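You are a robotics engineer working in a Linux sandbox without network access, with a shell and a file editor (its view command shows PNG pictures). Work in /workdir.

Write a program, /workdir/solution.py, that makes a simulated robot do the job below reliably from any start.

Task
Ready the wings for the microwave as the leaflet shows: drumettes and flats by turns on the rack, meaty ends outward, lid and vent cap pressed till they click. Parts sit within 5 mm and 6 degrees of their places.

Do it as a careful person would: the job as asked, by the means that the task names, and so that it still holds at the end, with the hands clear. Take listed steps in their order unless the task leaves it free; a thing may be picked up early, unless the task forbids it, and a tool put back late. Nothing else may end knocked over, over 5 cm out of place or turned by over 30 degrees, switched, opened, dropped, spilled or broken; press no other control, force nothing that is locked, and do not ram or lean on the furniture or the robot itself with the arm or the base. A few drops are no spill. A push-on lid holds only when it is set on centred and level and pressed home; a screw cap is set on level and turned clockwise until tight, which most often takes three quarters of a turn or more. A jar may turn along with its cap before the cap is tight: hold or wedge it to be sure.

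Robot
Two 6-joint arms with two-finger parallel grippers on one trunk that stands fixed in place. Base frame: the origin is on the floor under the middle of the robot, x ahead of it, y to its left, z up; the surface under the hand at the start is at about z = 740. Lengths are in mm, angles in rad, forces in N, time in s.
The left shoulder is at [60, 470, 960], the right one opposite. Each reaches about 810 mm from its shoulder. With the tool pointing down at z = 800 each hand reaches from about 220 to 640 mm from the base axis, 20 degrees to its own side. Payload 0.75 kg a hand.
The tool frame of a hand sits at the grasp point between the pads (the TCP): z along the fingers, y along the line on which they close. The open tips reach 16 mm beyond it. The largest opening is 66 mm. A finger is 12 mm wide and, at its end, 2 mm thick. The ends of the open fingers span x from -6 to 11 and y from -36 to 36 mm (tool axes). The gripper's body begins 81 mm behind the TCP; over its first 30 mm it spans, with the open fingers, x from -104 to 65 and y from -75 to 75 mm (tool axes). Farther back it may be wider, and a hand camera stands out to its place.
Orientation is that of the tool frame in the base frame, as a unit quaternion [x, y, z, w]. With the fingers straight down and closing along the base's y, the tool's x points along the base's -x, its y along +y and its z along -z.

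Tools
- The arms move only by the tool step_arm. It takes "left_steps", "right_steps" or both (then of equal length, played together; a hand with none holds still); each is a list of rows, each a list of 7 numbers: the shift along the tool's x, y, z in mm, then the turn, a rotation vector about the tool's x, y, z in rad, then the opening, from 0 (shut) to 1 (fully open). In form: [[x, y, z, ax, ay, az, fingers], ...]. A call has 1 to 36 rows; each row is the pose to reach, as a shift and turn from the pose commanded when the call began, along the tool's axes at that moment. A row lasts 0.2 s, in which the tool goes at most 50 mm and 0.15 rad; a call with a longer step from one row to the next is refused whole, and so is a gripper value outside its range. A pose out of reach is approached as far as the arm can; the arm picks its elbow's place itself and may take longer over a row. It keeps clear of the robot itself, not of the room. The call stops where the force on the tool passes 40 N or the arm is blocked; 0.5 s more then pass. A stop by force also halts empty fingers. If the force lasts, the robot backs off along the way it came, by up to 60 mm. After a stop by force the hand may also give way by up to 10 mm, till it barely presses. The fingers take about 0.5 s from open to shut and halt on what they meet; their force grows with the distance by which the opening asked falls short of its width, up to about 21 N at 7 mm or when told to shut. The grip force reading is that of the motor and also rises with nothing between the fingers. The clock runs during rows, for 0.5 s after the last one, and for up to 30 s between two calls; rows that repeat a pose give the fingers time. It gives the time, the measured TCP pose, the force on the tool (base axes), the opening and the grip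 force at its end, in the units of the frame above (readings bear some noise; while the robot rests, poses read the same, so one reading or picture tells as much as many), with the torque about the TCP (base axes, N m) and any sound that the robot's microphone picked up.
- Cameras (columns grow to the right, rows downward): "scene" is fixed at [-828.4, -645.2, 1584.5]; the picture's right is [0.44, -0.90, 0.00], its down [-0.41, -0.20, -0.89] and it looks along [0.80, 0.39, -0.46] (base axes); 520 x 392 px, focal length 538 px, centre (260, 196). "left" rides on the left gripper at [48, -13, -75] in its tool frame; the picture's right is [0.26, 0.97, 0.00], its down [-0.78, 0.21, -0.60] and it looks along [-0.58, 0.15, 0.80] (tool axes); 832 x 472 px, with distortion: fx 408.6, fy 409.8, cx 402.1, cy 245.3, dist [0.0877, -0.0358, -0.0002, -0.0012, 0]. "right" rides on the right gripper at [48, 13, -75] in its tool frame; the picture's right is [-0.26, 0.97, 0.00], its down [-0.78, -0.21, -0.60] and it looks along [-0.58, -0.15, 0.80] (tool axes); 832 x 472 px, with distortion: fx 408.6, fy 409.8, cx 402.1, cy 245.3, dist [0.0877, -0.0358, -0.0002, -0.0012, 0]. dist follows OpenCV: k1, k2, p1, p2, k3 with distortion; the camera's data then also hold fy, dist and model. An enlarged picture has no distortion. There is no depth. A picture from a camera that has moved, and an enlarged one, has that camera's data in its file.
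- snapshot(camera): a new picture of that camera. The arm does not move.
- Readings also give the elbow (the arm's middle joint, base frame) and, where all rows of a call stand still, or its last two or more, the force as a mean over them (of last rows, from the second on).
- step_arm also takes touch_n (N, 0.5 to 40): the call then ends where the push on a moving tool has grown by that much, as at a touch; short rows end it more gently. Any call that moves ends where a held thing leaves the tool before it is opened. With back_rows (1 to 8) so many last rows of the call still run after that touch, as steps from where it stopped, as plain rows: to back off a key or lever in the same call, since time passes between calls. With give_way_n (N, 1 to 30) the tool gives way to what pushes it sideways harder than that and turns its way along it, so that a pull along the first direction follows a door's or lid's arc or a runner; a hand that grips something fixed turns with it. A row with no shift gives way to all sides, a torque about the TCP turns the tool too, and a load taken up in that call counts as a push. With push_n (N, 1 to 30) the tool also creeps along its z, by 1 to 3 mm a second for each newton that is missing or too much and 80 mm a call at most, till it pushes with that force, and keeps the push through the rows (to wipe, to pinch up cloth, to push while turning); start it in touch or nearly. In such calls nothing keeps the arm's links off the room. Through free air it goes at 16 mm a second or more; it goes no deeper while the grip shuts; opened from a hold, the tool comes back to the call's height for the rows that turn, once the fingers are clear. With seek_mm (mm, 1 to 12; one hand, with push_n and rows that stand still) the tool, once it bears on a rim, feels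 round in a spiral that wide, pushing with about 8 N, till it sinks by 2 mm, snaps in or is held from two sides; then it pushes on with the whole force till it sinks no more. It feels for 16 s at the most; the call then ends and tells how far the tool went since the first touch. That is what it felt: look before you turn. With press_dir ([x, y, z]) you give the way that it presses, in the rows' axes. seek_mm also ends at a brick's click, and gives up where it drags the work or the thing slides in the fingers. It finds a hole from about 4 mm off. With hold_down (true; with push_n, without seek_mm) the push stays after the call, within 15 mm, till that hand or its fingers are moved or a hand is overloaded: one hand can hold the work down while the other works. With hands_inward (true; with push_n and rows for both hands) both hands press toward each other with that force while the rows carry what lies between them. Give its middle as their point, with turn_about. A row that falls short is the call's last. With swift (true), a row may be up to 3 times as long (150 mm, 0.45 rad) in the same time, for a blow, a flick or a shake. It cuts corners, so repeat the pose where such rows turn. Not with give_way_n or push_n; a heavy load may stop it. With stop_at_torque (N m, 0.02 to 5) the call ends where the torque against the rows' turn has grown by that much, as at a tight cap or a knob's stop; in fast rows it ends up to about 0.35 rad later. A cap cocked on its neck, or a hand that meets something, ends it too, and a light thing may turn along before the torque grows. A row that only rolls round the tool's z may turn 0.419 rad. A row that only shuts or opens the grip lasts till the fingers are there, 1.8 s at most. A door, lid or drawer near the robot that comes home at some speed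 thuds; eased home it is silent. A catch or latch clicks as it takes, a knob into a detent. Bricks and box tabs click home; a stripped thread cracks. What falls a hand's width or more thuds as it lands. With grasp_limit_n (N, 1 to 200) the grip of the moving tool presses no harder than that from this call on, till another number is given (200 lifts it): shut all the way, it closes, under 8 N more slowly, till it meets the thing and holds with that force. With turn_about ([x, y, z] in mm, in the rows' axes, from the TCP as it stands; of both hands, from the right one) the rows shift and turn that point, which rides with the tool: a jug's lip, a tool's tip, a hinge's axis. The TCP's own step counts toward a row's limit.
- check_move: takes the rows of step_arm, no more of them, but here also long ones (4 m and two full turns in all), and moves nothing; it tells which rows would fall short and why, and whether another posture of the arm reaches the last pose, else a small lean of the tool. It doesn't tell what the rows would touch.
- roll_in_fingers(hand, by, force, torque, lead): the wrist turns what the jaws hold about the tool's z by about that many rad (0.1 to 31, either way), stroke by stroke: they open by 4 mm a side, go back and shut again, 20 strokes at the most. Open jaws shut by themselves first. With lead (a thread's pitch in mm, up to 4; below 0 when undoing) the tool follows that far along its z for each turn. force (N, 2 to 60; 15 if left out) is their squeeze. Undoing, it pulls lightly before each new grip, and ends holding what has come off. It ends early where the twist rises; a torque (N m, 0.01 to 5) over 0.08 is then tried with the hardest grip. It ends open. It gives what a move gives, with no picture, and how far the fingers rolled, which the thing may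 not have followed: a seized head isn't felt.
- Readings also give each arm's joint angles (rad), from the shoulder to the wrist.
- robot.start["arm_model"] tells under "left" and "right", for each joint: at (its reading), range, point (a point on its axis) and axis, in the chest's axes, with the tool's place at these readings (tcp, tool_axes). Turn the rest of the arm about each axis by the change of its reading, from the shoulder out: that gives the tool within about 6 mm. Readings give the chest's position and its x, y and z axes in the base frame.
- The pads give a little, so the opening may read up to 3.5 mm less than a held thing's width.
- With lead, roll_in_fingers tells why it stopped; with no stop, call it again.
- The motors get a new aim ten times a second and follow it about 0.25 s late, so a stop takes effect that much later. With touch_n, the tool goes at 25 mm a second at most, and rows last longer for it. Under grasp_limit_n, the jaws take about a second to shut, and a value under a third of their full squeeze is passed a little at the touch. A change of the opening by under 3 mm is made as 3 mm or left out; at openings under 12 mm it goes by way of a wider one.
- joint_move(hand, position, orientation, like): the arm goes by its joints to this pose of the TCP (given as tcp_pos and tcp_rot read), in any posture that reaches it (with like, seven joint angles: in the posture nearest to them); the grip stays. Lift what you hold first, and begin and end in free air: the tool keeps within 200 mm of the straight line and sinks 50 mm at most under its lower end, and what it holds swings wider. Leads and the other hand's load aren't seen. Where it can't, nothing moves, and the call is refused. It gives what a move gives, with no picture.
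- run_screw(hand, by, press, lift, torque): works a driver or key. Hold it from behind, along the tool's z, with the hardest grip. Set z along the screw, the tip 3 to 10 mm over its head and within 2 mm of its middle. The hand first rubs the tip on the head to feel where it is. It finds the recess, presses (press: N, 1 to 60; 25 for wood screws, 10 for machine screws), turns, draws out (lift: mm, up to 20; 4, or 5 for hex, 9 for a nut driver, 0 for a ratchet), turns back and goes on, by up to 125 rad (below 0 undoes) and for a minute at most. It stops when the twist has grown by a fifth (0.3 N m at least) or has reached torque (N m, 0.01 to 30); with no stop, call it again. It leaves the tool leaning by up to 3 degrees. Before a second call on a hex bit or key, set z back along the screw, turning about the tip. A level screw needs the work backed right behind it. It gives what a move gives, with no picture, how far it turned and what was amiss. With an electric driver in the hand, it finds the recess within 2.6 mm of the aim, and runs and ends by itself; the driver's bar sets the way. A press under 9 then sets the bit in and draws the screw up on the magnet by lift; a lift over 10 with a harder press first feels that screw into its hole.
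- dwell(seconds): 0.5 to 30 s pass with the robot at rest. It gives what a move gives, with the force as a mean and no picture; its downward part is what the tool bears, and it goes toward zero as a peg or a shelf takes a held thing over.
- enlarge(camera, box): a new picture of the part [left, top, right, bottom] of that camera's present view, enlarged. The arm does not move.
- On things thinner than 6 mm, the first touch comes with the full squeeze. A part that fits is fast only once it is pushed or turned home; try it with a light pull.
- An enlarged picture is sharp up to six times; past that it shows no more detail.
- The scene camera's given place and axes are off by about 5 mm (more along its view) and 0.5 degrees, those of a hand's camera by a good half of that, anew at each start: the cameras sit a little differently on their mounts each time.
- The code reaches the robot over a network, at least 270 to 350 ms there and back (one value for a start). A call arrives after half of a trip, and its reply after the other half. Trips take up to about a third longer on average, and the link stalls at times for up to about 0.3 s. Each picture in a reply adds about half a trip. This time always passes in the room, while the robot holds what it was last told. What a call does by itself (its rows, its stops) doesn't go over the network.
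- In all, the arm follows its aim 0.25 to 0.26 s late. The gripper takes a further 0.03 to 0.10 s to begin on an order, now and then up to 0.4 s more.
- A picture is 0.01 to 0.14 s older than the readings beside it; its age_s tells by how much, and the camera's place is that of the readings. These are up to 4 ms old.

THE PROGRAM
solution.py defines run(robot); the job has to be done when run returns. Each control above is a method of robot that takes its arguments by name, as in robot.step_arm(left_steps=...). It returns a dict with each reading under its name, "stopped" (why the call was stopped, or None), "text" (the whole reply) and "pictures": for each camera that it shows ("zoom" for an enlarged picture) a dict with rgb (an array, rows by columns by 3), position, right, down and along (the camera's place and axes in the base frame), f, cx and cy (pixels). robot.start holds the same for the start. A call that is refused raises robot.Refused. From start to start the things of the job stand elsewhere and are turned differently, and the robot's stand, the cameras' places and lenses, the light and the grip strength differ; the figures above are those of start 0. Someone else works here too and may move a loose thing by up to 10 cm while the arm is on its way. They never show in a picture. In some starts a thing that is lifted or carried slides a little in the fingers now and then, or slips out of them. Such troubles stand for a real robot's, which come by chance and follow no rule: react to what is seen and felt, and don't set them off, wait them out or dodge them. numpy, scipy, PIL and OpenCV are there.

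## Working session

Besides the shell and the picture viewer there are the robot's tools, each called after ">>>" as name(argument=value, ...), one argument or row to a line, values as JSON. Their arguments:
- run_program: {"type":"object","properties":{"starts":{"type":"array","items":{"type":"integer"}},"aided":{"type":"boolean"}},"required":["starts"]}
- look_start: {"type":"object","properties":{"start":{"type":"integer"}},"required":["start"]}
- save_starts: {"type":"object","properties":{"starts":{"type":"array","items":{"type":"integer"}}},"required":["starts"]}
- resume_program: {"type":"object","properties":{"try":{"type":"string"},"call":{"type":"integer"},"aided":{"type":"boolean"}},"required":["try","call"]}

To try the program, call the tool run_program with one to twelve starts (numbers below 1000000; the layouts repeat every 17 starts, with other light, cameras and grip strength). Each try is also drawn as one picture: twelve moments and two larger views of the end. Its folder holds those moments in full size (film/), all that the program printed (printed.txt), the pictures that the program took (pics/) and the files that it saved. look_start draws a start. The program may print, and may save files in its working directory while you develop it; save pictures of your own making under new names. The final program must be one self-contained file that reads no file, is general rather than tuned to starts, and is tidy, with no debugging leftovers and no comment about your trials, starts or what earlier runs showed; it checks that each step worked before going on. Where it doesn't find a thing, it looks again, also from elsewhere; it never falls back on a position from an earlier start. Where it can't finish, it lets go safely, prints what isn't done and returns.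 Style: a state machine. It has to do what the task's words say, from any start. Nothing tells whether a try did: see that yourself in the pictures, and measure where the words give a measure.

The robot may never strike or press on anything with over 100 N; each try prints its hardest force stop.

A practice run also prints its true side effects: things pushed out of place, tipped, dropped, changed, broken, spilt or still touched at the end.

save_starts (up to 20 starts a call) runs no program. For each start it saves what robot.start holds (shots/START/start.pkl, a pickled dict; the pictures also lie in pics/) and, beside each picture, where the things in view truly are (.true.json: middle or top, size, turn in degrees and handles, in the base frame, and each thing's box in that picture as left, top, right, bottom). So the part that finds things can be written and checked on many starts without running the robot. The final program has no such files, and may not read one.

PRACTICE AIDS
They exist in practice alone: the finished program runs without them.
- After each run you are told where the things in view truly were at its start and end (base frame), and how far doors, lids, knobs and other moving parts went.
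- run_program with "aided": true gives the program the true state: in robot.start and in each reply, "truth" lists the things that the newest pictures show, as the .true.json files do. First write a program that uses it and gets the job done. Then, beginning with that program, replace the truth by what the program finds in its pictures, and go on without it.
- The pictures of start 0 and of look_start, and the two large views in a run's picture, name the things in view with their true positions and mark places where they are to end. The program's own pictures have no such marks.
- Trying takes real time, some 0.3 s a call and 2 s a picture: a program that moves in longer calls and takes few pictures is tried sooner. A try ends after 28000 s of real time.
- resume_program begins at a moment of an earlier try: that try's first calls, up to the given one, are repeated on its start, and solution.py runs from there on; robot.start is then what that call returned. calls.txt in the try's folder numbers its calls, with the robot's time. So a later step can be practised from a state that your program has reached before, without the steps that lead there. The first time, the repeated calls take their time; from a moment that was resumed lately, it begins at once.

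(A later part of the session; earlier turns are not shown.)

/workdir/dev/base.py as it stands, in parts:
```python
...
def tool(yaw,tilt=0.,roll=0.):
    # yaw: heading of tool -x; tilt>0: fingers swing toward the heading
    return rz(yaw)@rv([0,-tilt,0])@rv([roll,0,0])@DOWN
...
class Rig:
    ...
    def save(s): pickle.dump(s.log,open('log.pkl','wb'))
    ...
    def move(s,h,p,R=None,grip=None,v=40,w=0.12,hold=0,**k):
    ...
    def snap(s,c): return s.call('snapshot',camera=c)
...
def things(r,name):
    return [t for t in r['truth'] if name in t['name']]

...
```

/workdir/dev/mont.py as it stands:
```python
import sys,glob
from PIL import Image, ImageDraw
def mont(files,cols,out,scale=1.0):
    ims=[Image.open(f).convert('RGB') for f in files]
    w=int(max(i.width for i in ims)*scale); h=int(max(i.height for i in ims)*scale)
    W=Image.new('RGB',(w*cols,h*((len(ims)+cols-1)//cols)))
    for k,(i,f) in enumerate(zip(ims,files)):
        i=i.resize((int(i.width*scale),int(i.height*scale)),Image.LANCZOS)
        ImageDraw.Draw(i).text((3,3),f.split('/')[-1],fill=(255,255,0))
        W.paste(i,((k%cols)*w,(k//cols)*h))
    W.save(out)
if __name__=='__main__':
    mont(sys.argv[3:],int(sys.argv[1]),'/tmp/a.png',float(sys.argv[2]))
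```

View /tmp/a.png

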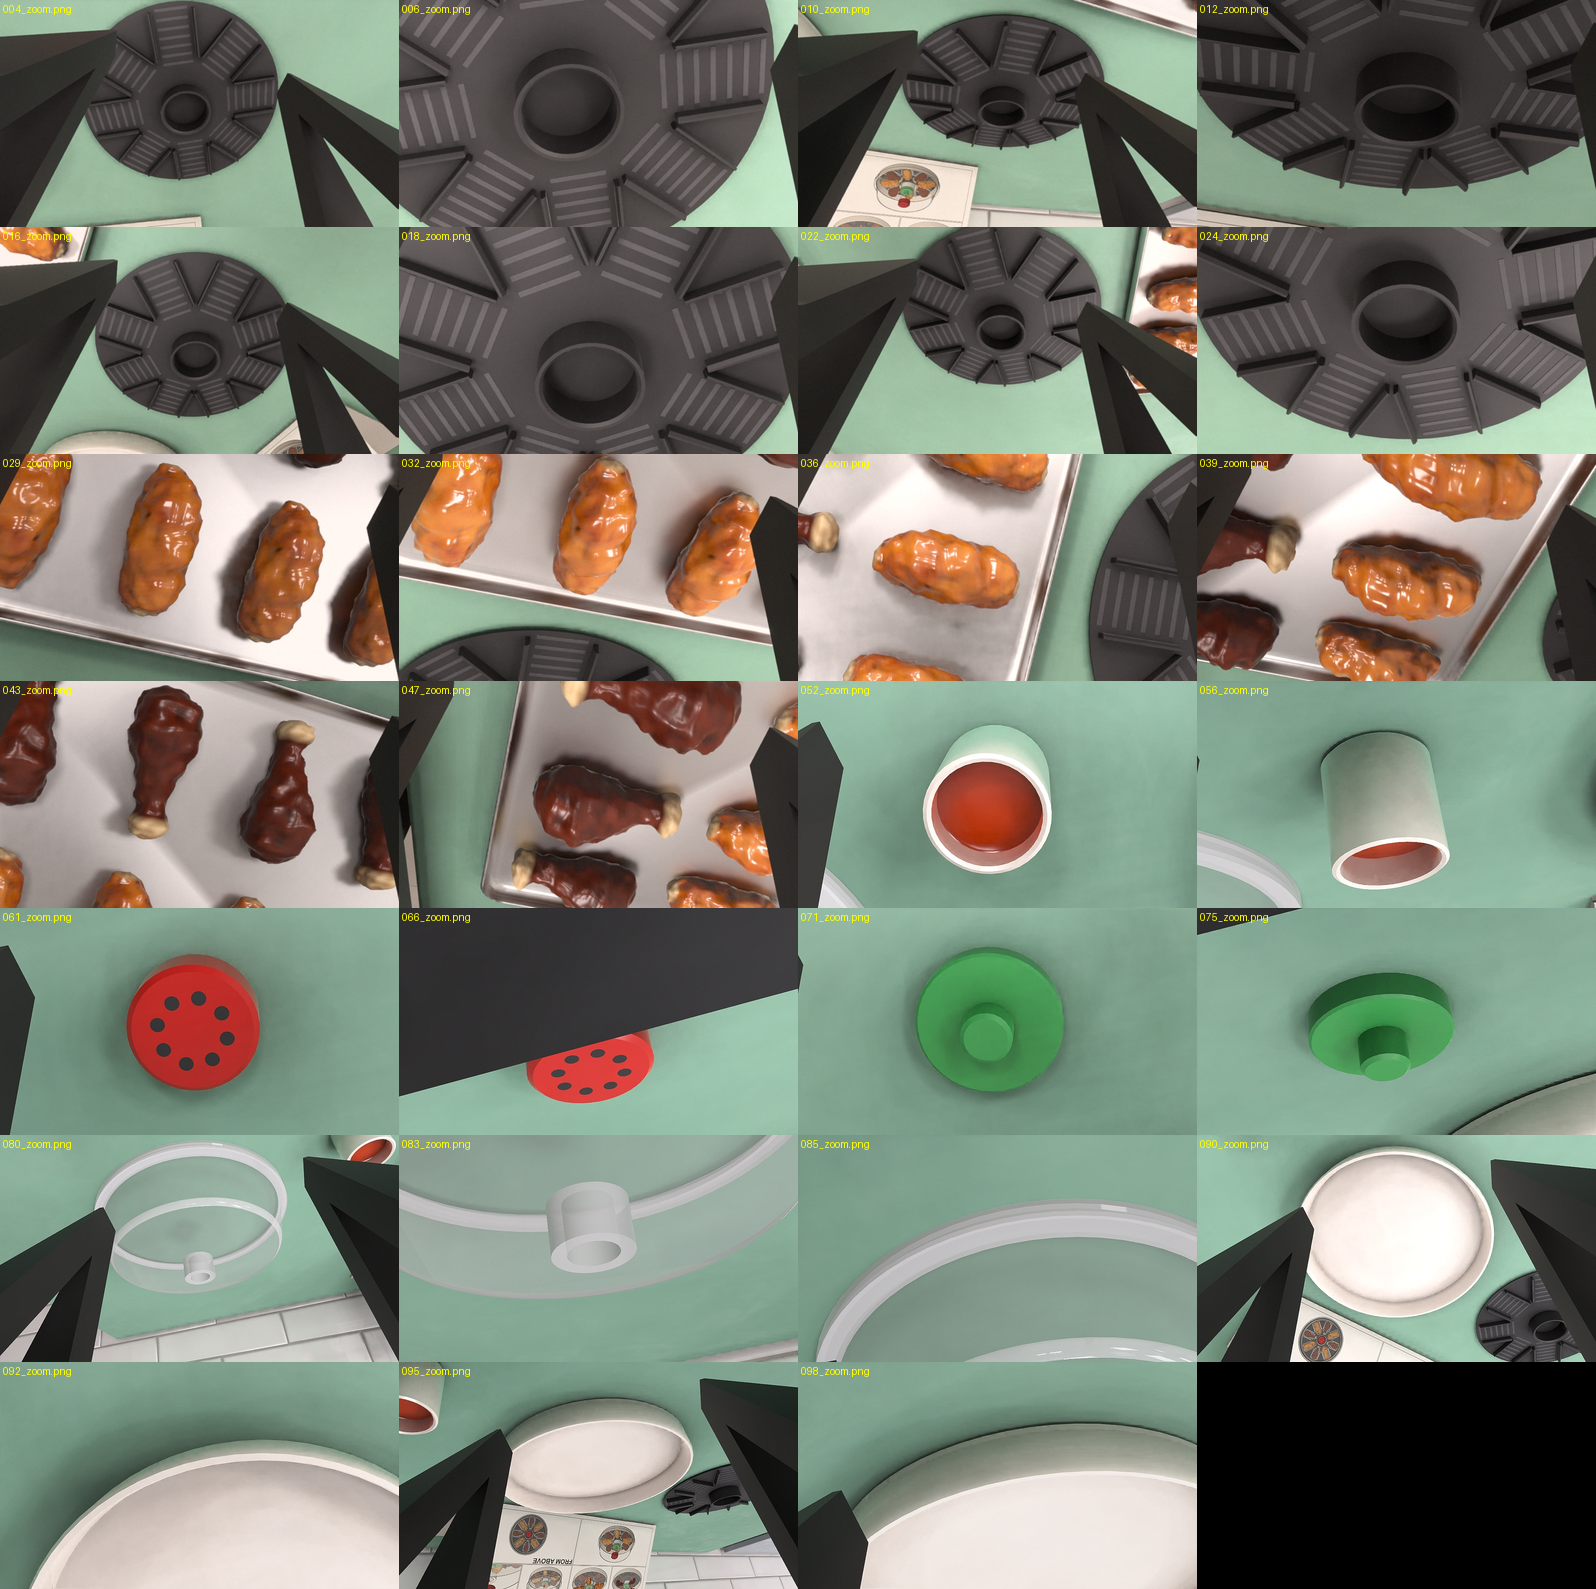

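```bash
cd /workdir/dev; cat > t7.py <<'E'
def run(robot):
    g=Rig(robot)
    D=np.radians
    T={t['name']:np.array(t['centre']) for t in robot.start['truth']}
    try:
        d=T['round baking dish']
        R=tool(D(30),D(10))
        g.move('right',[d[0]-75,d[1]-30,850],R,grip=0,hold=2)
        g.move('right',[d[0]-75,d[1]-30,775],R,v=15,hold=2)
        g.snap('right')
        g.move('right',[d[0]-200,d[1]-80,775],R,v=10,hold=2)
        r=g.snap('right'); print(things(r,'dish'))
        g.move('right',[d[0]-180,d[1]-70,775],R,v=10,hold=2)
        g.move('right',[d[0]-180,d[1]-70,900],R,hold=2)
        w=things(robot.start,'drumette')[0]; c=np.array(w['centre'])
        R=tool(0,0)
        g.move('left',c+[0,0,100],R,grip=.8,hold=2); g.snap('left')
        g.move('left',c+[0,0,15],R,v=15,hold=2); g.snap('left')
        g.move('left',c+[0,0,15],R,grip=0,hold=5); g.snap('left')
        g.move('left',c+[0,0,80],R,hold=2); r=g.snap('left'); print(things(r,'drumette'))
        g.move('left',c+[0,0,17],R,v=15,hold=2); g.snap('left')
        g.move('left',c+[0,0,17],R,grip=.8,hold=5); g.snap('left')
        g.move('left',c+[0,0,150],R,hold=2); g.snap('left')
    finally:
        g.save()
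E
cat base.py t7.py > ../solution.py
```

```text
(no output)
```

>>> run_program(
  starts=[0],
  aided=true,
)

```text
start 0: the program ran to its end; ended at 34 s after 21 calls; force stops 0; side effects: none; picture: runs/011_start0/film.png
truly, at the start (base frame, mm): round baking dish middle [565.0, 3.0, 755.0], turned -2.0 degrees; crisping rack middle [681.0, 302.0, 752.0], turned -73.0 degrees; barbecue drumette middle [367.0, 396.0, 762.0], turned 4.0 degrees; honey wing flat middle [460.0, 332.0, 760.0], turned -3.0 degrees; barbecue drumette middle [365.0, 204.0, 762.0], turned 178.0 degrees; honey wing flat middle [460.0, 268.0, 760.0], turned 2.0 degrees; barbecue drumette middle [365.0, 332.0, 762.0], turned -177.0 degrees; honey wing flat middle [460.0, 396.0, 760.0], turned -5.0 degrees; barbecue drumette middle [367.0, 268.0, 762.0], turned 5.0 degrees; honey wing flat middle [461.0, 204.0, 760.0], turned 176.0 degrees; sauce pot middle [330.0, 114.0, 764.0], turned -52.0 degrees; splash cover middle [507.0, -311.0, 787.0], turned -84.0 degrees; sauce pot lid middle [307.0, -293.0, 751.0], turned 78.0 degrees; vent cap middle [322.0, -386.0, 748.0], turned -169.0 degrees; wing pan middle [413.0, 300.0, 747.0], turned -90.0 degrees
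truly, at the end (base frame, mm): round baking dish middle [467.0, -33.0, 755.0], turned -1.0 degrees; crisping rack middle [681.0, 302.0, 752.0], turned -73.0 degrees; barbecue drumette middle [365.0, 394.0, 762.0], turned 1.0 degrees; honey wing flat middle [460.0, 332.0, 760.0], turned -3.0 degrees; barbecue drumette middle [365.0, 204.0, 762.0], turned 178.0 degrees; honey wing flat middle [460.0, 268.0, 760.0], turned 2.0 degrees; barbecue drumette middle [365.0, 332.0, 762.0], turned -177.0 degrees; honey wing flat middle [460.0, 396.0, 760.0], turned -5.0 degrees; barbecue drumette middle [367.0, 268.0, 762.0], turned 5.0 degrees; honey wing flat middle [461.0, 204.0, 760.0], turned 176.0 degrees; sauce pot middle [330.0, 114.0, 764.0], turned -52.0 degrees; splash cover middle [507.0, -311.0, 787.0], turned -84.0 degrees; sauce pot lid middle [307.0, -293.0, 751.0], turned 78.0 degrees; wing pan middle [413.0, 300.0, 747.0], turned -90.0 degrees
right cmd [490. -27. 850.] err [-3.3  1.6  1.2] [ 0.13  0.66 -0.19] F [-11.4, -11.1, 0.6] w 0.0 16.9 stop None []
right cmd [490. -27. 775.] err [-0.7  5.2  4.4] [0.55 0.29 0.19] F [-1.4, -2.5, 3.4] w 0.0 15.6 stop None []
right cmd [365. -77. 775.] err [ 5.7 -2.5 -5.9] [-0.13  0.48 -0.69] F [8.3, 7.8, -4.2] w 0.0 16.4 stop None []
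[{'name': 'round baking dish', 'centre': [467.0, -33.0, 755.0], 'size': [246.0, 246.0, 30.0], 'yaw': -1.0, 'tilt': 0, 'foot_top_z': [740.0, 770.0]}]
right cmd [385. -67. 775.] err [-3.5  2.1  2.2] [0.17 0.42 0.06] F [-6.6, -7.5, 2.4] w 0.0 16.7 stop None []
right cmd [385. -67. 900.] err [ -4.   -0.1 -11.8] [-1.01  1.3  -0.02] F [-0.5, 0.4, -5.1] w 0.0 16.8 stop None []
left cmd [367. 396. 862.] err [ 1.9 -2.6  4.6] [-0.23 -0.69  0.23] F [0.5, -1.9, 3.5] w 53.0 0.1 stop None []
left cmd [367. 396. 777.] err [ 3.7 -3.2  4.6] [-0.23 -0.8   0.11] F [1.6, -0.9, 3.3] w 53.0 0.0 stop None []
left cmd [367. 396. 777.] err [ 3.2 -3.4  4.2] [-0.57 -0.57  0.23] F [1.2, -1.9, 3.0] w 26.0 20.8 stop None []
left cmd [367. 396. 842.] err [-6.  -1.4 -5.3] [-0.34  1.03  0.23] F [-1.7, -0.6, -5.4] w 25.2 21.7 stop None []
[{'name': 'barbecue drumette', 'centre': [356.0, 396.0, 817.0], 'size': [75.0, 36.0, 35.0], 'yaw': 1.0, 'tilt': 4, 'foot_top_z': [797.0, 837.0]}, {'name': 'barbecue drumette', 'centre': [365.0, 204.0, 762.0], 'size': [75.0, 36.0, 35.0], 'yaw': 178.0, 'tilt': 0, 'foot_top_z': [744.0, 779.0]}, {'name': 'barbecue drumette', 'centre': [365.0, 332.0, 762.0], 'size': [75.0, 36.0, 35.0], 'yaw': -177.0, 'tilt': 0, 'foot_top_z': [744.0, 779.0]}, {'name': 'barbecue drumette', 'centre': [367.0, 268.0, 762.0], 'size': [75.0, 36.0, 35.0], 'yaw': 5.0, 'tilt': 0, 'foot_top_z': [744.0, 779.0]}]
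left cmd [367. 396. 779.] err [ 2.6 -3.1  4.4] [-0.57 -0.57  0.23] F [1.8, -0.7, 3.4] w 25.2 20.8 stop None []
left cmd [367. 396. 779.] err [ 2.7 -2.2  3.9] [-0.46 -0.69  0.11] F [2.2, -1.2, 2.3] w 53.0 0.0 stop None []
left cmd [367. 396. 912.] err [-4.  -0.9 -5. ] [0.   0.92 0.  ] F [-1.3, -0.1, -4.4] w 53.0 0.0 stop None []
```

```bash
cd /workdir; df -h . | tail -1; du -sh runs; python3 - <<'E'
import pickle,numpy as np
np.set_printoptions(precision=3, suppress=True, linewidth=170)
for i in (0,5,9,16):
    s=pickle.load(open(f'shots/{i}/start.pkl','rb'))
    print(i,s['chest position'],s['chest axes'])
    if i in(0,9):
      for h in ('left','right'):
        m=s['arm_model'][h]
        for k in m: print('  ',h,k,m[k])
print(s.keys())
print({k:v for k,v in s['pictures']['left'].items() if k!='rgb'})
L=pickle.load(open('runs/011_start0/log.pkl','rb'))
for n,k,r in L[8:16]: print(n,repr(r['text'][-420:])) 
E
cat runs/011_start0/calls.txt | cut -c1-200 | head -8; ls runs/011_start0/pics
```

```text
/dev/vda        252G  2.2G   79G   3% /
731M	runs
0 [0.1, -0.1, 960.1] [[1.0, -0.0002, 0.0], [0.0002, 1.0, 0.0], [0.0, 0.0, 1.0]]
   left at [0.44454, 0.10402, 0.0, 1.52612, 0.00105, 1.53327, 0.44052]
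   left range [[-3.05433, 3.05433], [-1.81514, 1.22173], [0.0, 0.0], [0.03491, 3.10669], [-3.05433, 3.05433], [-1.8326, 2.19911], [-3.05433, 3.05433]]
   left point [[60.0, 470.0, -48.0], [60.0, 470.0, 0.0], [60.0, 470.0, 0.0], [141.6, 431.1, 292.2], [321.8, 345.3, 280.3], [412.0, 302.3, 274.4], [409.8, 303.2, 169.7]]
   left axis [[0.0, 0.0, -1.0], [0.4301, 0.9028, 0.0], [0.0, 0.0, 0.0], [0.4301, 0.9028, 0.0], [-0.9012, 0.4293, 0.0594], [0.43, 0.9028, -0.0011], [0.0203, -0.0085, 0.9998]]
   left slides [False, False, False, False, False, False, False]
   left tcp [408.0, 304.0, 74.7]
   left tool_axes [[-0.9998, 0.0031, 0.0195], [0.0032, 1.0, 0.0084], [-0.0195, 0.0085, -0.9998]]
   right at [1.06168, 0.33004, 0.0, 1.11858, 0.0014, 1.71514, 1.0561]
   right range [[-3.05433, 3.05433], [-1.81514, 1.22173], [0.0, 0.0], [0.03491, 3.10669], [-3.05433, 3.05433], [-1.8326, 2.19911], [-3.05433, 3.05433]]
   right point [[60.0, -470.0, -48.1], [60.0, -470.0, 0.0], [60.0, -470.0, 0.0], [134.8, -335.9, 264.5], [231.6, -162.6, 288.9], [280.0, -75.9, 301.1], [278.7, -77.9, 196.4]]
   right axis [[0.0, 0.0, 1.0], [-0.8732, 0.4874, 0.0], [0.0, 0.0, 0.0], [-0.8732, 0.4874, 0.0], [0.4838, 0.8666, 0.122], [-0.8733, 0.4873, 0.0014], [-0.012, -0.0186, -0.9998]]
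   right slides [False, False, False, False, False, False, False]
   right tcp [277.7, -79.7, 101.4]
   right tool_axes [[-0.9999, -0.0048, 0.0113], [-0.0051, 0.9998, -0.0185], [-0.0112, -0.0186, -0.9998]]
5 [0.1, 0.0, 959.9] [[1.0, 0.0, 0.0], [0.0, 1.0, 0.0], [0.0, 0.0, 1.0]]
9 [-0.0, -0.2, 959.9] [[1.0, -0.0002, 0.0], [0.0002, 1.0, 0.0], [0.0, 0.0, 1.0]]
   left at [0.39951, 0.111, 0.00017, 1.48266, 0.0007, 1.57027, 0.39602]
   left range [[-3.05433, 3.05433], [-1.81514, 1.22173], [0.0, 0.0], [0.03491, 3.10669], [-3.05433, 3.05433], [-1.8326, 2.19911], [-3.05433, 3.05433]]
   left point [[60.0, 470.0, -48.0], [60.0, 470.0, 0.0], [60.0, 470.0, 0.0], [145.2, 434.1, 291.6], [329.4, 356.3, 287.0], [421.5, 317.4, 284.7], [419.3, 318.3, 180.0]]
   left axis [[0.0, 0.0, -1.0], [0.3889, 0.9213, 0.0], [0.0, 0.0, 0.0], [0.3889, 0.9213, 0.0], [-0.921, 0.3888, 0.0228], [0.3889, 0.9213, -0.0007], [0.0208, -0.0081, 0.9998]]
   left slides [False, False, False, False, False, False, False]
   left tcp [417.4, 319.0, 85.0]
   left tool_axes [[-0.9998, 0.0026, 0.0201], [0.0028, 1.0, 0.008], [-0.02, 0.0081, -0.9998]]
   right at [1.09746, 0.54053, 0.0, 0.87162, 0.00192, 1.75231, 1.08821]
   right range [[-3.05433, 3.05433], [-1.81514, 1.22173], [0.0, 0.0], [0.03491, 3.10669], [-3.05433, 3.05433], [-1.8326, 2.19911], [-3.05433, 3.05433]]
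   right point [[60.0, -470.0, -48.1], [60.0, -470.0, 0.0], [60.0, -470.0, 0.0], [153.6, -287.2, 226.6], [243.6, -111.4, 258.2], [288.6, -23.5, 274.0], [287.4, -25.5, 169.3]]
   right axis [[0.0, 0.0, 1.0], [-0.8901, 0.4558, 0.0], [0.0, 0.0, 0.0], [-0.8901, 0.4558, 0.0], [0.4501, 0.8789, 0.158], [-0.8902, 0.4555, 0.0019], [-0.0121, -0.0195, -0.9997]]
   right slides [False, False, False, False, False, False, False]
   right tcp [286.3, -27.4, 74.3]
   right tool_axes [[-0.9999, -0.0087, 0.0115], [-0.0089, 0.9998, -0.0194], [-0.0113, -0.0195, -0.9997]]
16 [-0.2, 0.1, 960.1] [[1.0, 0.0, 0.0], [0.0, 1.0, 0.0], [0.0, 0.0, 1.0]]
dict_keys(['stopped', 'text', 'clock', 'left_tcp_pos', 'left_tcp_rot', 'left_contact_force', 'left_ft_torque', 'left_gripper_width', 'left_gripper_force', 'left_joint angles', 'left_elbow', 'right_tcp_pos', 'right_tcp_rot', 'right_contact_force', 'right_ft_torque', 'right_gripper_width', 'right_gripper_force', 'right_joint angles', 'right_elbow', 'chest position', 'chest axes', 'head pan, tilt', 'pictures', 'arm_model'])
{'position': array([ 327.3,  306. , 1111.5]), 'right': array([-0.254,  0.967,  0.013]), 'down': array([0.787, 0.199, 0.585]), 'along': array([ 0.563,  0.158, -0.811]), 'f': 408.6, 'cx': 402.1, 'cy': 245.3, 'fy': 409.8, 'dist': array([ 0.088, -0.036, -0.   , -0.001,  0.   ]), 'model': 'radial', 'age_s': 0.049}
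step_arm "force: [0.0, 1.1, -4.3]\nright_mean force: [-0.45, 0.63, -4.26]\nright_ft_torque: [0.03, -0.09, -0.04]\nright_gripper_width: 0.0\nright_gripper_force: 16.6\nright_joint angles: [0.922, 0.541, 0.0, 1.368, -0.066, 1.098, 0.424]\nright_elbow: [184.1, -306.1, 1186.0]\nleft joints allow a turn about the tool's z of: [3.142, -2.793]\nchest position: [0.1, -0.1, 960.1]\nchest axes: [[1.0, 0.0, 0.0], [0.0, 1.0, 0.0], [0.0, 0.0, 1.0]]"
snapshot 'taken'
step_arm "t_force: [0.0, 1.2, -3.5]\nright_mean force: [0.02, 1.31, -3.88]\nright_ft_torque: [0.04, -0.08, -0.05]\nright_gripper_width: 0.0\nright_gripper_force: 16.2\nright_joint angles: [0.92, 0.541, 0.0, 1.367, -0.066, 1.098, 0.424]\nright_elbow: [184.1, -307.0, 1187.1]\nleft joints allow a turn about the tool's z of: [3.316, -2.793]\nchest position: [0.1, -0.1, 960.1]\nchest axes: [[1.0, 0.0, 0.0], [0.0, 1.0, 0.0], [0.0, 0.0, 1.0]]"
snapshot 'taken'
step_arm "t_force: [1.2, 2.0, -3.7]\nright_mean force: [0.39, 1.24, -3.63]\nright_ft_torque: [0.03, -0.06, -0.02]\nright_gripper_width: 0.0\nright_gripper_force: 16.0\nright_joint angles: [0.92, 0.539, 0.0, 1.367, -0.066, 1.098, 0.424]\nright_elbow: [184.1, -307.0, 1187.1]\nleft joints allow a turn about the tool's z of: [3.316, -2.793]\nchest position: [0.1, -0.1, 960.1]\nchest axes: [[1.0, 0.0, 0.0], [0.0, 1.0, 0.0], [0.0, 0.0, 1.0]]"
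snapshot 'taken'
step_arm "act_force: [0.7, 1.5, -1.8]\nright_mean force: [0.6, 1.63, -3.01]\nright_ft_torque: [0.05, -0.1, -0.03]\nright_gripper_width: 0.0\nright_gripper_force: 16.8\nright_joint angles: [0.92, 0.539, 0.0, 1.365, -0.066, 1.098, 0.424]\nright_elbow: [184.1, -307.0, 1187.1]\nleft joints allow a turn about the tool's z of: [3.316, -2.793]\nchest position: [0.1, -0.1, 960.1]\nchest axes: [[1.0, 0.0, 0.0], [0.0, 1.0, 0.0], [0.0, 0.0, 1.0]]"
snapshot 'taken'
1 2.7 s step_arm
2 5.0 s step_arm
3 5.4 s snapshot
4 9.6 s step_arm
5 10.0 s snapshot
6 12.1 s step_arm
7 14.2 s step_arm
8 16.5 s step_arm
000_left.json
000_left.png
000_right.json
000_right.png
000_scene.json
000_scene.png
004_right.json
004_right.png
006_right.json
006_right.png
011_left.json
011_left.png
014_left.json
014_left.png
016_left.json
016_left.png
019_left.json
019_left.png
021_left.json
021_left.png
024_left.json
024_left.png
026_left.json
026_left.png
```

```bash
cd /workdir; python3 dev/mont.py 3 0.6 runs/011_start0/pics/0[012][0-9]_left.png runs/011_start0/pics/00[1-9]_right.png
```

```text
(no output)
```

View /tmp/a.png

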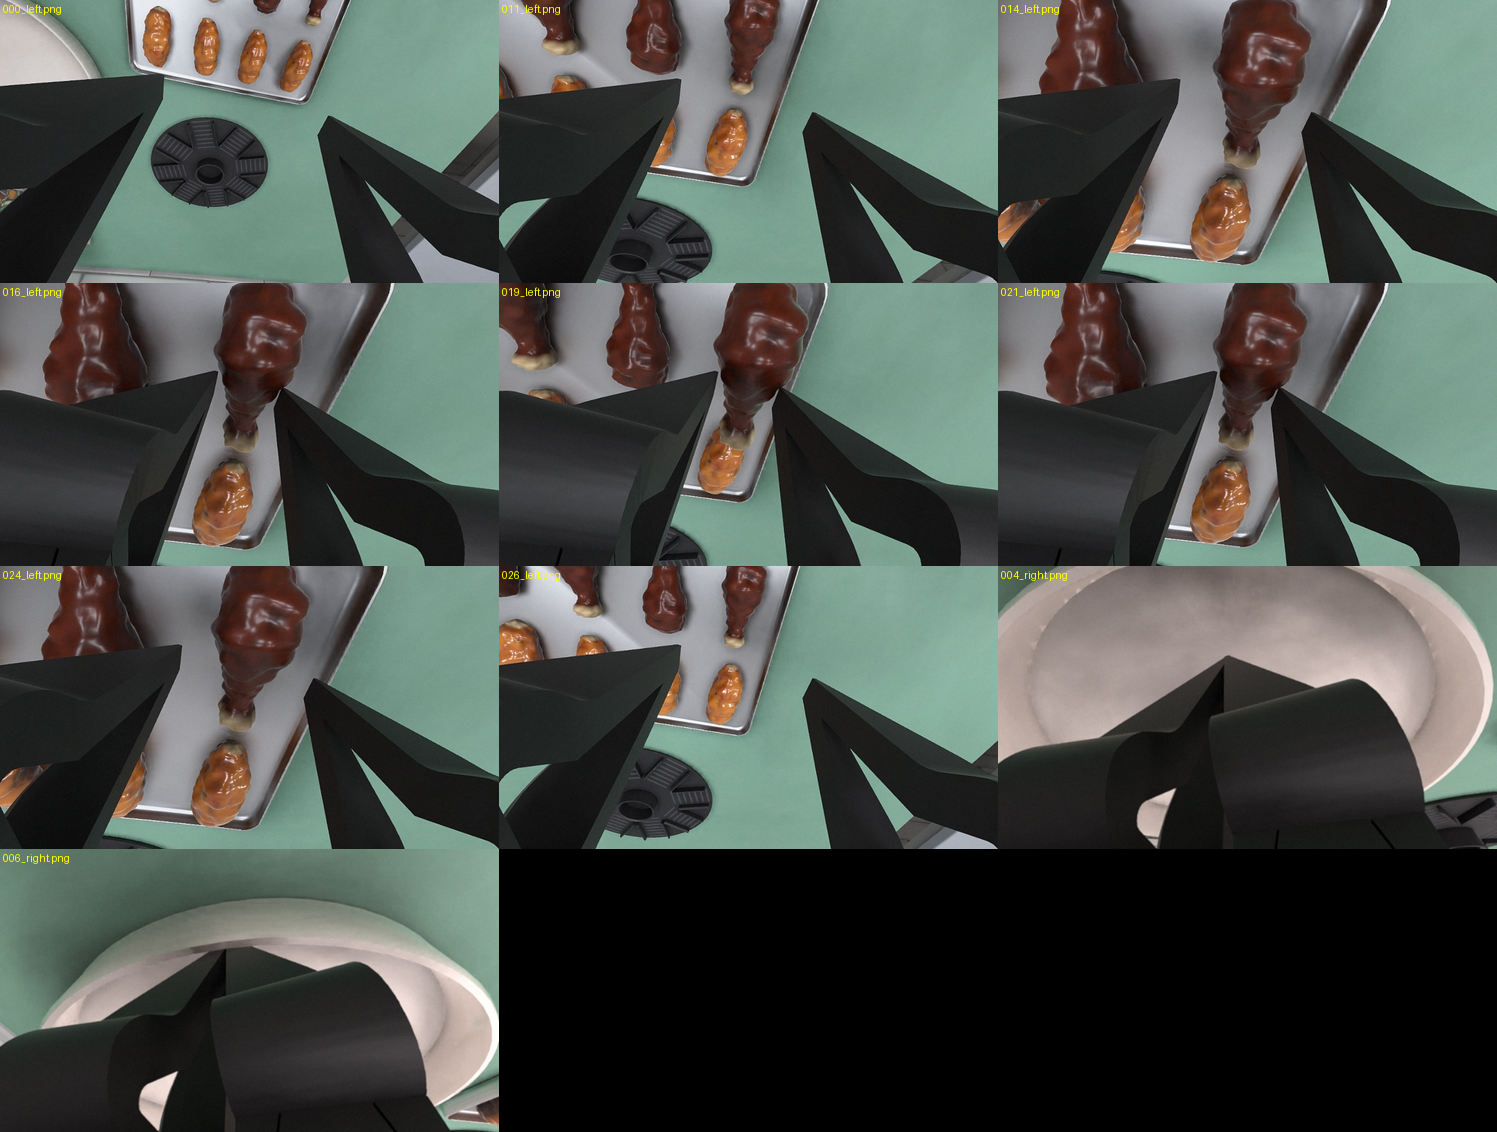

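```bash
mkdir -p /workdir/src && cd /workdir/src && cat > a_geometry.py <<'E'
"""Assemble the microwave wing platter as its leaflet shows.

Order: dish, rack, sauce pot, lid, drumettes, flats, cover, vent cap.
Lengths are in mm and angles in rad. A pose is a 4 x 4 matrix in the base frame.
"""
import itertools
from collections import namedtuple

import cv2
import numpy as np
from scipy.ndimage import map_coordinates
from scipy.optimize import least_squares
from scipy.spatial.transform import Rotation

norm, inv = np.linalg.norm, np.linalg.inv
DEG = np.pi / 180
TABLE = 740.0
FULL_OPENING = 66.0


# ---------------------------------------------------------------- poses

def turn(axis, angle):
    """Rotation matrices about the x, y or z axis (0, 1, 2)."""
    i, j = (axis + 1) % 3, (axis + 2) % 3
    m = np.zeros(np.shape(angle) + (3, 3))
    m[..., axis, axis] = 1
    m[..., i, i] = m[..., j, j] = np.cos(angle)
    m[..., j, i] = np.sin(angle)
    m[..., i, j] = -np.sin(angle)
    return m


def frame(rot, pos):
    pose = np.zeros(np.broadcast_shapes(np.shape(rot)[:-2], np.shape(pos)[:-1]) + (4, 4))
    pose[..., :3, :3], pose[..., :3, 3], pose[..., 3, 3] = rot, pos, 1
    return pose


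def level(x, y, z, yaw=0.0):
    return frame(turn(2, yaw), [x, y, z])


def raised(pose, height):
    return level(0, 0, height) @ pose


def nudged(pose, step):
    """The pose shifted by step[:3] and turned about its own origin by step[3:] (base axes)."""
    return frame(Rotation.from_rotvec(step[3:]).as_matrix() @ pose[:3, :3], pose[:3, 3] + step[:3])


def gap(a, b):
    """The step that nudges pose a to pose b."""
    twist = Rotation.from_matrix(b[..., :3, :3] @ np.swapaxes(a[..., :3, :3], -1, -2)).as_rotvec()
    return np.concatenate([b[..., :3, 3] - a[..., :3, 3], twist], axis=-1)


def carry(pose, points):
    return np.asarray(points, float) @ pose[:3, :3].T + pose[:3, 3]


def yaw_of(pose):
    return np.arctan2(pose[1, 0], pose[0, 0])


def tilt_of(pose):
    return np.arccos(min(1.0, pose[2, 2]))


def wrap(angle, period=2 * np.pi):
    return (angle + period / 2) % period - period / 2


def heading_vector(angle):
    return np.stack([np.cos(angle), np.sin(angle), np.zeros_like(angle)], axis=-1)


def circle(radius, z, count=48):
    return radius * heading_vector(np.arange(count) * 2 * np.pi / count) + [0, 0, z]


def hand_rotation(heading, tilt=0.0, roll=0.0):
    """Fingers down with the camera facing the heading, then swung toward it by tilt and to its left by roll."""
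    return turn(2, heading) @ turn(1, -tilt) @ turn(0, roll) @ np.diag([-1.0, 1.0, -1.0])


class Linkage:
    """Kinematics of an arm. Joints: waist, shoulder, elbow, forearm roll, wrist pitch, wrist roll."""
    LOW = np.array([-2.0, -0.9, 0.36, -1.5, 0.3, -2.95])
    HIGH = np.array([2.0, 1.36, 2.6, 1.5, 2.12, 2.95])
    FLANGE = turn(1, np.pi / 2)

    def __init__(self, start, side):
        model = start["arm_model"][side]
        shoulder, elbow, wrist = np.array(model["point"])[[1, 3, 5]]
        self.shoulder = np.array(start["chest position"]) + shoulder @ np.array(start["chest axes"])
        self.upper, self.fore, self.hand = norm(elbow - shoulder), norm(wrist - elbow), norm(model["tcp"] - wrist)

    def forward(self, joints):
        q = np.moveaxis(joints, -1, 0)
        upper = turn(2, q[0]) @ turn(1, q[1] - np.pi / 2)
        fore = upper @ turn(1, q[2])
        rot = fore @ turn(0, q[3]) @ turn(1, q[4]) @ turn(0, q[5]) @ self.FLANGE
        wrist = self.shoulder + self.upper * upper[..., 0] + self.fore * fore[..., 0]
        return frame(rot, wrist + self.hand * rot[..., 2])

    def inverse(self, pose):
        """Joint angles for tool poses; out of reach, the elbow comes out straight."""
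        x, y, z = np.moveaxis(pose[..., :3, 3] - self.hand * pose[..., :3, 2] - self.shoulder, -1, 0)
        bend = (x * x + y * y + z * z - self.upper ** 2 - self.fore ** 2) / (2 * self.upper * self.fore)
        elbow = np.arccos(np.clip(bend, -1, 1))
        waist = np.arctan2(y, x)
        shoulder = np.arctan2(np.hypot(x, y), z) - np.arctan2(self.fore * np.sin(elbow),
                                                              self.upper + self.fore * np.cos(elbow))
        fore = turn(2, waist) @ turn(1, shoulder + elbow - np.pi / 2)
        m = np.swapaxes(fore, -1, -2) @ pose[..., :3, :3] @ self.FLANGE.T
        return np.stack([waist, shoulder, elbow, np.arctan2(m[..., 1, 0], -m[..., 2, 0]),
                         np.arccos(np.clip(m[..., 0, 0], -1, 1)), np.arctan2(m[..., 0, 1], m[..., 0, 2])], axis=-1)

    def slack(self, joints):
        """How far the nearest joint is from the end of its working range."""
        return np.minimum(joints - self.LOW, self.HIGH - joints).min(axis=-1)
E
cd /workdir/dev; cat > k1.py <<'E'
import sys,pickle; sys.path.insert(0,'../src')
from a_geometry import *
np.set_printoptions(precision=4, suppress=True, linewidth=170)
L=pickle.load(open('../runs/010_start16/log.pkl','rb'))
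st=L[0][2]
def cam(p): return frame(np.array([p['right'],p['down'],p['along']]).T,p['position'])
def tcp(r,h): return frame(Rotation.from_quat(r[h+'_tcp_rot']).as_matrix(),r[h+'_tcp_pos'])
for h in ('left','right'):
    K=Linkage(st,h); print(K.shoulder,K.upper,K.fore,K.hand)
    print(inv(tcp(st,h))@cam(st['pictures'][h]))
    for n,k,r in L[::25]:
        if h+'_tcp_pos' in r:
            q=K.inverse(tcp(r,h)); print(q,np.array(r[h+'_joint angles'])[[0,1,3,4,5,6]],np.abs(K.forward(q)-tcp(r,h)).max())
for n,k,r in L[15:22]:
    for c,p in r['pictures'].items(): print(c,{a:b for a,b in p.items() if a!='rgb'},p['rgb'].shape)
for i in range(17):
    s=pickle.load(open(f'../shots/{i}/start.pkl','rb'))
    print(i,[( (inv(tcp(s,h))@cam(s['pictures'][h]))[:3,2:].T.round(2).ravel(),s['pictures'][h]['f'],s['pictures'][h]['cx'],s['pictures'][h]['cy'],s['pictures'][h]['rgb'].shape[:2]) for h in ('left',)])
E
python3 k1.py
```

```text
[ 59.8 470.1 960.1] 305.8435220827801 300.020682620382 199.740556722965
[[  0.2558  -0.7756  -0.5772  48.0086]
 [  0.9668   0.2048   0.1531 -13.5009]
 [ -0.0005  -0.5971   0.8021 -73.8576]
 [  0.       0.       0.       1.    ]]
[-0.4454  0.1746  1.4785 -0.0005  1.5081 -0.4433] [ 0.445 -0.021  1.674  0.     1.51   0.443] 5.684341886080802e-14
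[-0.477   0.0373  1.7559  0.0009  1.351  -0.4772] [ 0.476 -0.159  1.953  0.     1.351  0.476] 5.684341886080802e-14
[  59.8 -469.9  960.1] 305.82692817997565 299.9878997559735 199.66955201031527
[[ -0.2555  -0.776   -0.5767  48.925 ]
 [  0.9669  -0.205   -0.1526  13.4572]
 [  0.0001  -0.5964   0.8027 -73.9313]
 [  0.       0.       0.       1.    ]]
[1.0167 1.0431 0.3317 0.0002 1.7929 1.0087] [1.018 0.846 0.529 0.002 1.792 1.009] 5.684341886080802e-14
[ 1.0315  0.3958  1.6944 -0.0409  0.9583  0.3352] [ 1.031  0.199  1.89  -0.04   0.96   0.333] 8.526512829121202e-14
right {'position': array([ 460.2, -185.9, 1075.3]), 'right': array([-0.9087,  0.4167,  0.0242]), 'down': array([0.3316, 0.6856, 0.6481]), 'along': array([ 0.2535,  0.5969, -0.7612]), 'f': 408.6, 'cx': 402.1, 'cy': 245.3, 'fy': 409.8, 'dist': array([ 0.0877, -0.0358, -0.0002, -0.0012,  0.    ]), 'model': 'radial', 'age_s': 0.024} (472, 832, 3)
zoom {'position': array([ 460.2, -185.9, 1075.3]), 'right': array([-0.9087,  0.4167,  0.0242]), 'down': array([0.3315, 0.6855, 0.6482]), 'along': array([ 0.2536,  0.597 , -0.7611]), 'f': 601.9, 'cx': 421.9, 'cy': 323.4, 'age_s': 0.036} (474, 832, 3)
right {'position': array([ 505.2, -244.9, 1077.3]), 'right': array([-0.9735,  0.2208,  0.0596]), 'down': array([0.1995, 0.6921, 0.6938]), 'along': array([ 0.1119,  0.6872, -0.7178]), 'f': 408.6, 'cx': 402.1, 'cy': 245.3, 'fy': 409.8, 'dist': array([ 0.0877, -0.0358, -0.0002, -0.0012,  0.    ]), 'model': 'radial', 'age_s': 0.026} (472, 832, 3)
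zoom {'position': array([ 505.2, -244.9, 1077.4]), 'right': array([-0.9735,  0.2207,  0.0595]), 'down': array([0.1993, 0.692 , 0.6939]), 'along': array([ 0.112 ,  0.6873, -0.7176]), 'f': 645.4, 'cx': 415.1, 'cy': 314.1, 'age_s': 0.038} (474, 832, 3)
0 [(array([ -0.58,   0.15,   0.8 ,  47.49, -13.29, -74.26]), 408.6, 402.1, 245.3, (472, 832))]
1 [(array([ -0.58,   0.15,   0.8 ,  47.74, -12.85, -74.07]), 408.6, 402.1, 245.3, (472, 832))]
2 [(array([ -0.58,   0.16,   0.8 ,  48.56, -12.65, -74.12]), 408.6, 402.1, 245.3, (472, 832))]
3 [(array([ -0.58,   0.15,   0.8 ,  48.77, -12.15, -74.21]), 408.6, 402.1, 245.3, (472, 832))]
4 [(array([ -0.58,   0.15,   0.8 ,  47.54, -12.15, -74.02]), 408.6, 402.1, 245.3, (472, 832))]
5 [(array([ -0.58,   0.15,   0.8 ,  48.26, -13.6 , -74.01]), 408.6, 402.1, 245.3, (472, 832))]
6 [(array([ -0.58,   0.15,   0.8 ,  47.89, -12.25, -74.01]), 408.6, 402.1, 245.3, (472, 832))]
7 [(array([ -0.58,   0.15,   0.8 ,  46.29, -13.01, -72.46]), 408.6, 402.1, 245.3, (472, 832))]
8 [(array([ -0.58,   0.15,   0.8 ,  47.56, -12.91, -73.76]), 408.6, 402.1, 245.3, (472, 832))]
9 [(array([ -0.58,   0.15,   0.8 ,  48.74, -12.4 , -73.84]), 408.6, 402.1, 245.3, (472, 832))]
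10 [(array([ -0.58,   0.15,   0.8 ,  48.03, -12.01, -73.29]), 408.6, 402.1, 245.3, (472, 832))]
11 [(array([ -0.58,   0.15,   0.8 ,  47.58, -13.1 , -73.82]), 408.6, 402.1, 245.3, (472, 832))]
12 [(array([ -0.58,   0.15,   0.8 ,  47.48, -12.41, -73.7 ]), 408.6, 402.1, 245.3, (472, 832))]
13 [(array([ -0.57,   0.15,   0.8 ,  48.07, -11.86, -74.25]), 408.6, 402.1, 245.3, (472, 832))]
14 [(array([ -0.58,   0.15,   0.8 ,  47.18, -12.61, -73.81]), 408.6, 402.1, 245.3, (472, 832))]
15 [(array([ -0.57,   0.15,   0.8 ,  48.83, -13.26, -73.72]), 408.6, 402.1, 245.3, (472, 832))]
16 [(array([ -0.58,   0.15,   0.8 ,  48.01, -13.5 , -73.86]), 408.6, 402.1, 245.3, (472, 832))]
```

```bash
cd /workdir/src && cat > b_camera.py <<'E'


# ---------------------------------------------------------------- pictures

def camera_pose(picture):
    u, _, vt = np.linalg.svd(np.array([picture["right"], picture["down"], picture["along"]], float).T)
    return frame(u @ vt, picture["position"])


class View:
    """A hand camera's picture, with the camera's pose and a mask of what is hidden."""

    def __init__(self, picture, pose):
        self.pose, self.eye = pose, pose[:3, 3]
        self.focal = np.array([picture["f"], picture.get("fy", picture["f"])])
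        self.centre = np.array([picture["cx"], picture["cy"]]) - 0.5
        self.distortion = np.array(picture.get("dist", np.zeros(5)), float)
        self.rgb = picture["rgb"]
        self.hidden = np.zeros(self.rgb.shape[:2], np.uint8)
        r, g, b = np.moveaxis(cv2.GaussianBlur(self.rgb.astype(np.float32), (0, 0), 0.8) + 12, -1, 0)
        total = r + g + b
        self.cues = {"grey": np.sqrt(total) * 6, "red": 200 * (r - g) / total, "warm": 200 * (r - b) / total,
                     "green": 200 * (g - (r + b) / 2) / total}

    def project(self, points):
        x, y, z = np.moveaxis((np.asarray(points, float) - self.eye) @ self.pose[:3, :3], -1, 0)
        x, y = x / np.maximum(z, 1.0), y / np.maximum(z, 1.0)
        k1, k2, p1, p2, k3 = self.distortion
        r2 = np.minimum(x * x + y * y, 2.2)
        k = 1 + r2 * (k1 + r2 * (k2 + r2 * k3))
        near = r2 < 2.2
        return np.stack([x * k + near * (2 * p1 * x * y + p2 * (r2 + 2 * x * x)),
                         y * k + near * (p1 * (r2 + 2 * y * y) + 2 * p2 * x * y)], -1) * self.focal + self.centre

    def outline(self, points, margin=0):
        """Mask of the convex body that these points span."""
        mask = np.zeros_like(self.hidden)
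        ahead = (points - self.eye) @ self.pose[:3, 2] > 5
        if ahead.sum() > 2:
            hull = cv2.convexHull(np.clip(self.project(points[ahead]), -8000, 8000).round().astype(np.int32))
            cv2.fillConvexPoly(mask, hull, 1)
            if margin:
                cv2.polylines(mask, [hull], True, 1, 2 * margin)
        return mask

    def hide(self, points, margin=3):
        self.hidden |= self.outline(points, margin)

    def shows(self, pixels, hidden=None):
        hidden = self.hidden if hidden is None else hidden
        limit = np.array(hidden.shape[::-1]) - 3
        inside = ((pixels > 2) & (pixels < limit)).all(axis=-1)
        index = np.clip(pixels, 0, limit).round().astype(int)
        return inside & (hidden[index[..., 1], index[..., 0]] == 0)

    def sample(self, cue, pixels):
        return map_coordinates(self.cues[cue], [pixels[..., 1], pixels[..., 0]], order=1, mode="nearest")
E
cd /workdir/dev; cat > dv.py <<'E'
import pickle,glob,json,sys,os
src=''.join(open(f).read() for f in sorted(glob.glob('/workdir/src/[a-z]_*.py')))
open('/tmp/lib_all.py','w').write(src)
exec(compile(src,'/tmp/lib_all.py','exec'))
from PIL import Image
np.set_printoptions(precision=2, suppress=True, linewidth=170)
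def tcp(r,h): return frame(Rotation.from_quat(r[h+'_tcp_rot']).as_matrix(),r[h+'_tcp_pos'])
def oldlog(run):
    L=pickle.load(open('/workdir/runs/'+run+'/log.pkl','rb')); out=[]; last=None
    for n,k,r in L:
        if 'left_tcp_pos' in r: last=r
        for c,p in r['pictures'].items():
            out.append(dict(pic=p,kind=c,cam=k['camera'] if c=='zoom' else c,read=last,truth=r.get('truth')))
    return L[0][2],out
def dots(im,uv,col=(255,0,255),s=1,r=1):
    for u in uv:
        if 0<=u[0]<im.shape[1]/s and 0<=u[1]<im.shape[0]/s:
            c=(int(round((u[0]+.5)*s-.5)),int(round((u[1]+.5)*s-.5)))
            if r: cv2.circle(im,c,r,col,-1)
            else: im[min(c[1],im.shape[0]-1),min(c[0],im.shape[1]-1)]=col
def sheet(ims,cols,scale=1.,out='/tmp/a.png'):
    ims=[cv2.resize(np.ascontiguousarray(i),None,fx=scale,fy=scale,interpolation=cv2.INTER_AREA) for i in ims]
    h=max(i.shape[0] for i in ims); w=max(i.shape[1] for i in ims)
    W=np.zeros((h*((len(ims)+cols-1)//cols),w*cols,3),np.uint8)
    for k,i in enumerate(ims): W[k//cols*h:k//cols*h+i.shape[0],k%cols*w:k%cols*w+i.shape[1]]=i
    Image.fromarray(W).save(out)
E
cat > f1.py <<'E'
from dv import *
D=[]
for j,run in enumerate(('010_start16','010_start9')):
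    st,P=oldlog(run)
    M=inv(tcp(st,'left'))@camera_pose(st['pictures']['left'])
    for p in [p for p in P if p['kind']=='left'][1:6]:
        v=View(p['pic'],M); dark=(v.rgb[...,1].astype(int)-v.rgb[...,0]<14)&(v.rgb[...,1]<110)
        D.append((j,v,M,p['read']['left_gripper_width'],dark))
def parts(x):
    xt0,xt1,zt,xb0,xb1,yo,xo,zo, cx,cz,cr,cy=x[:12]
    A=np.array([[xt0,0,zt],[xt1,0,zt],[xt0,2,zt],[xt1,2,zt],[xb0,0,-60],[xb1,0,-60],[xo,yo,-45],[-xo,yo,-45],[zo,yo*1.2,-60]])
    a=np.arange(8)*np.pi/4
    B=np.array([[cx+cr*np.cos(t),y,cz+cr*np.sin(t)] for t in a for y in (cy,40)])
    return A,B
def masks(x,d):
    j,v,M,w,dark=d; v.pose=M.copy(); v.pose[:3,3]+=x[12+3*j:15+3*j]; v.eye=v.pose[:3,3]
    m=0
    for s in (1,-1):
        for Q in parts(x): m=m|v.outline((Q+[0,w/2,0])*[1,s,1])
    return m>0
def cost(x):
    return sum((dark&~m).sum()+.25*(m&~dark).sum() for d in D for m,dark in [(masks(x,d),d[4])])+200*((x[12:]/2)**2).sum()
x=np.array([-6,6,16,-10,12,22,12,12, 10,-62,14,0, 0,0,0,0,0,0.])
c=cost(x); rng=np.random.default_rng(0)
for it in range(5000):
    y=x+rng.normal(size=len(x))*(rng.random(len(x))<.2)*rng.choice([.3,1,3]); cy=cost(y)
    if cy<c: x,c=y,cy
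print(c,x)
ims=[]
for d in D:
    im=d[1].rgb.copy(); m=masks(x,d).astype(np.uint8); im[cv2.morphologyEx(m,cv2.MORPH_GRADIENT,np.ones((3,3)))>0]=(255,0,255); ims.append(im)
sheet(ims[:5]+ims[6:7],3,.55)
E
time python3 f1.py
```

```text
274267.2665193382 [ -1.11   6.45  11.53 -32.47  -9.16  18.86  23.22  18.17  14.6  -60.96  15.45  14.28  -2.91   0.51  -4.62  -2.69  -0.33  -1.53]
real	1m14.382s
user	1m13.680s
sys	0m0.884s
```

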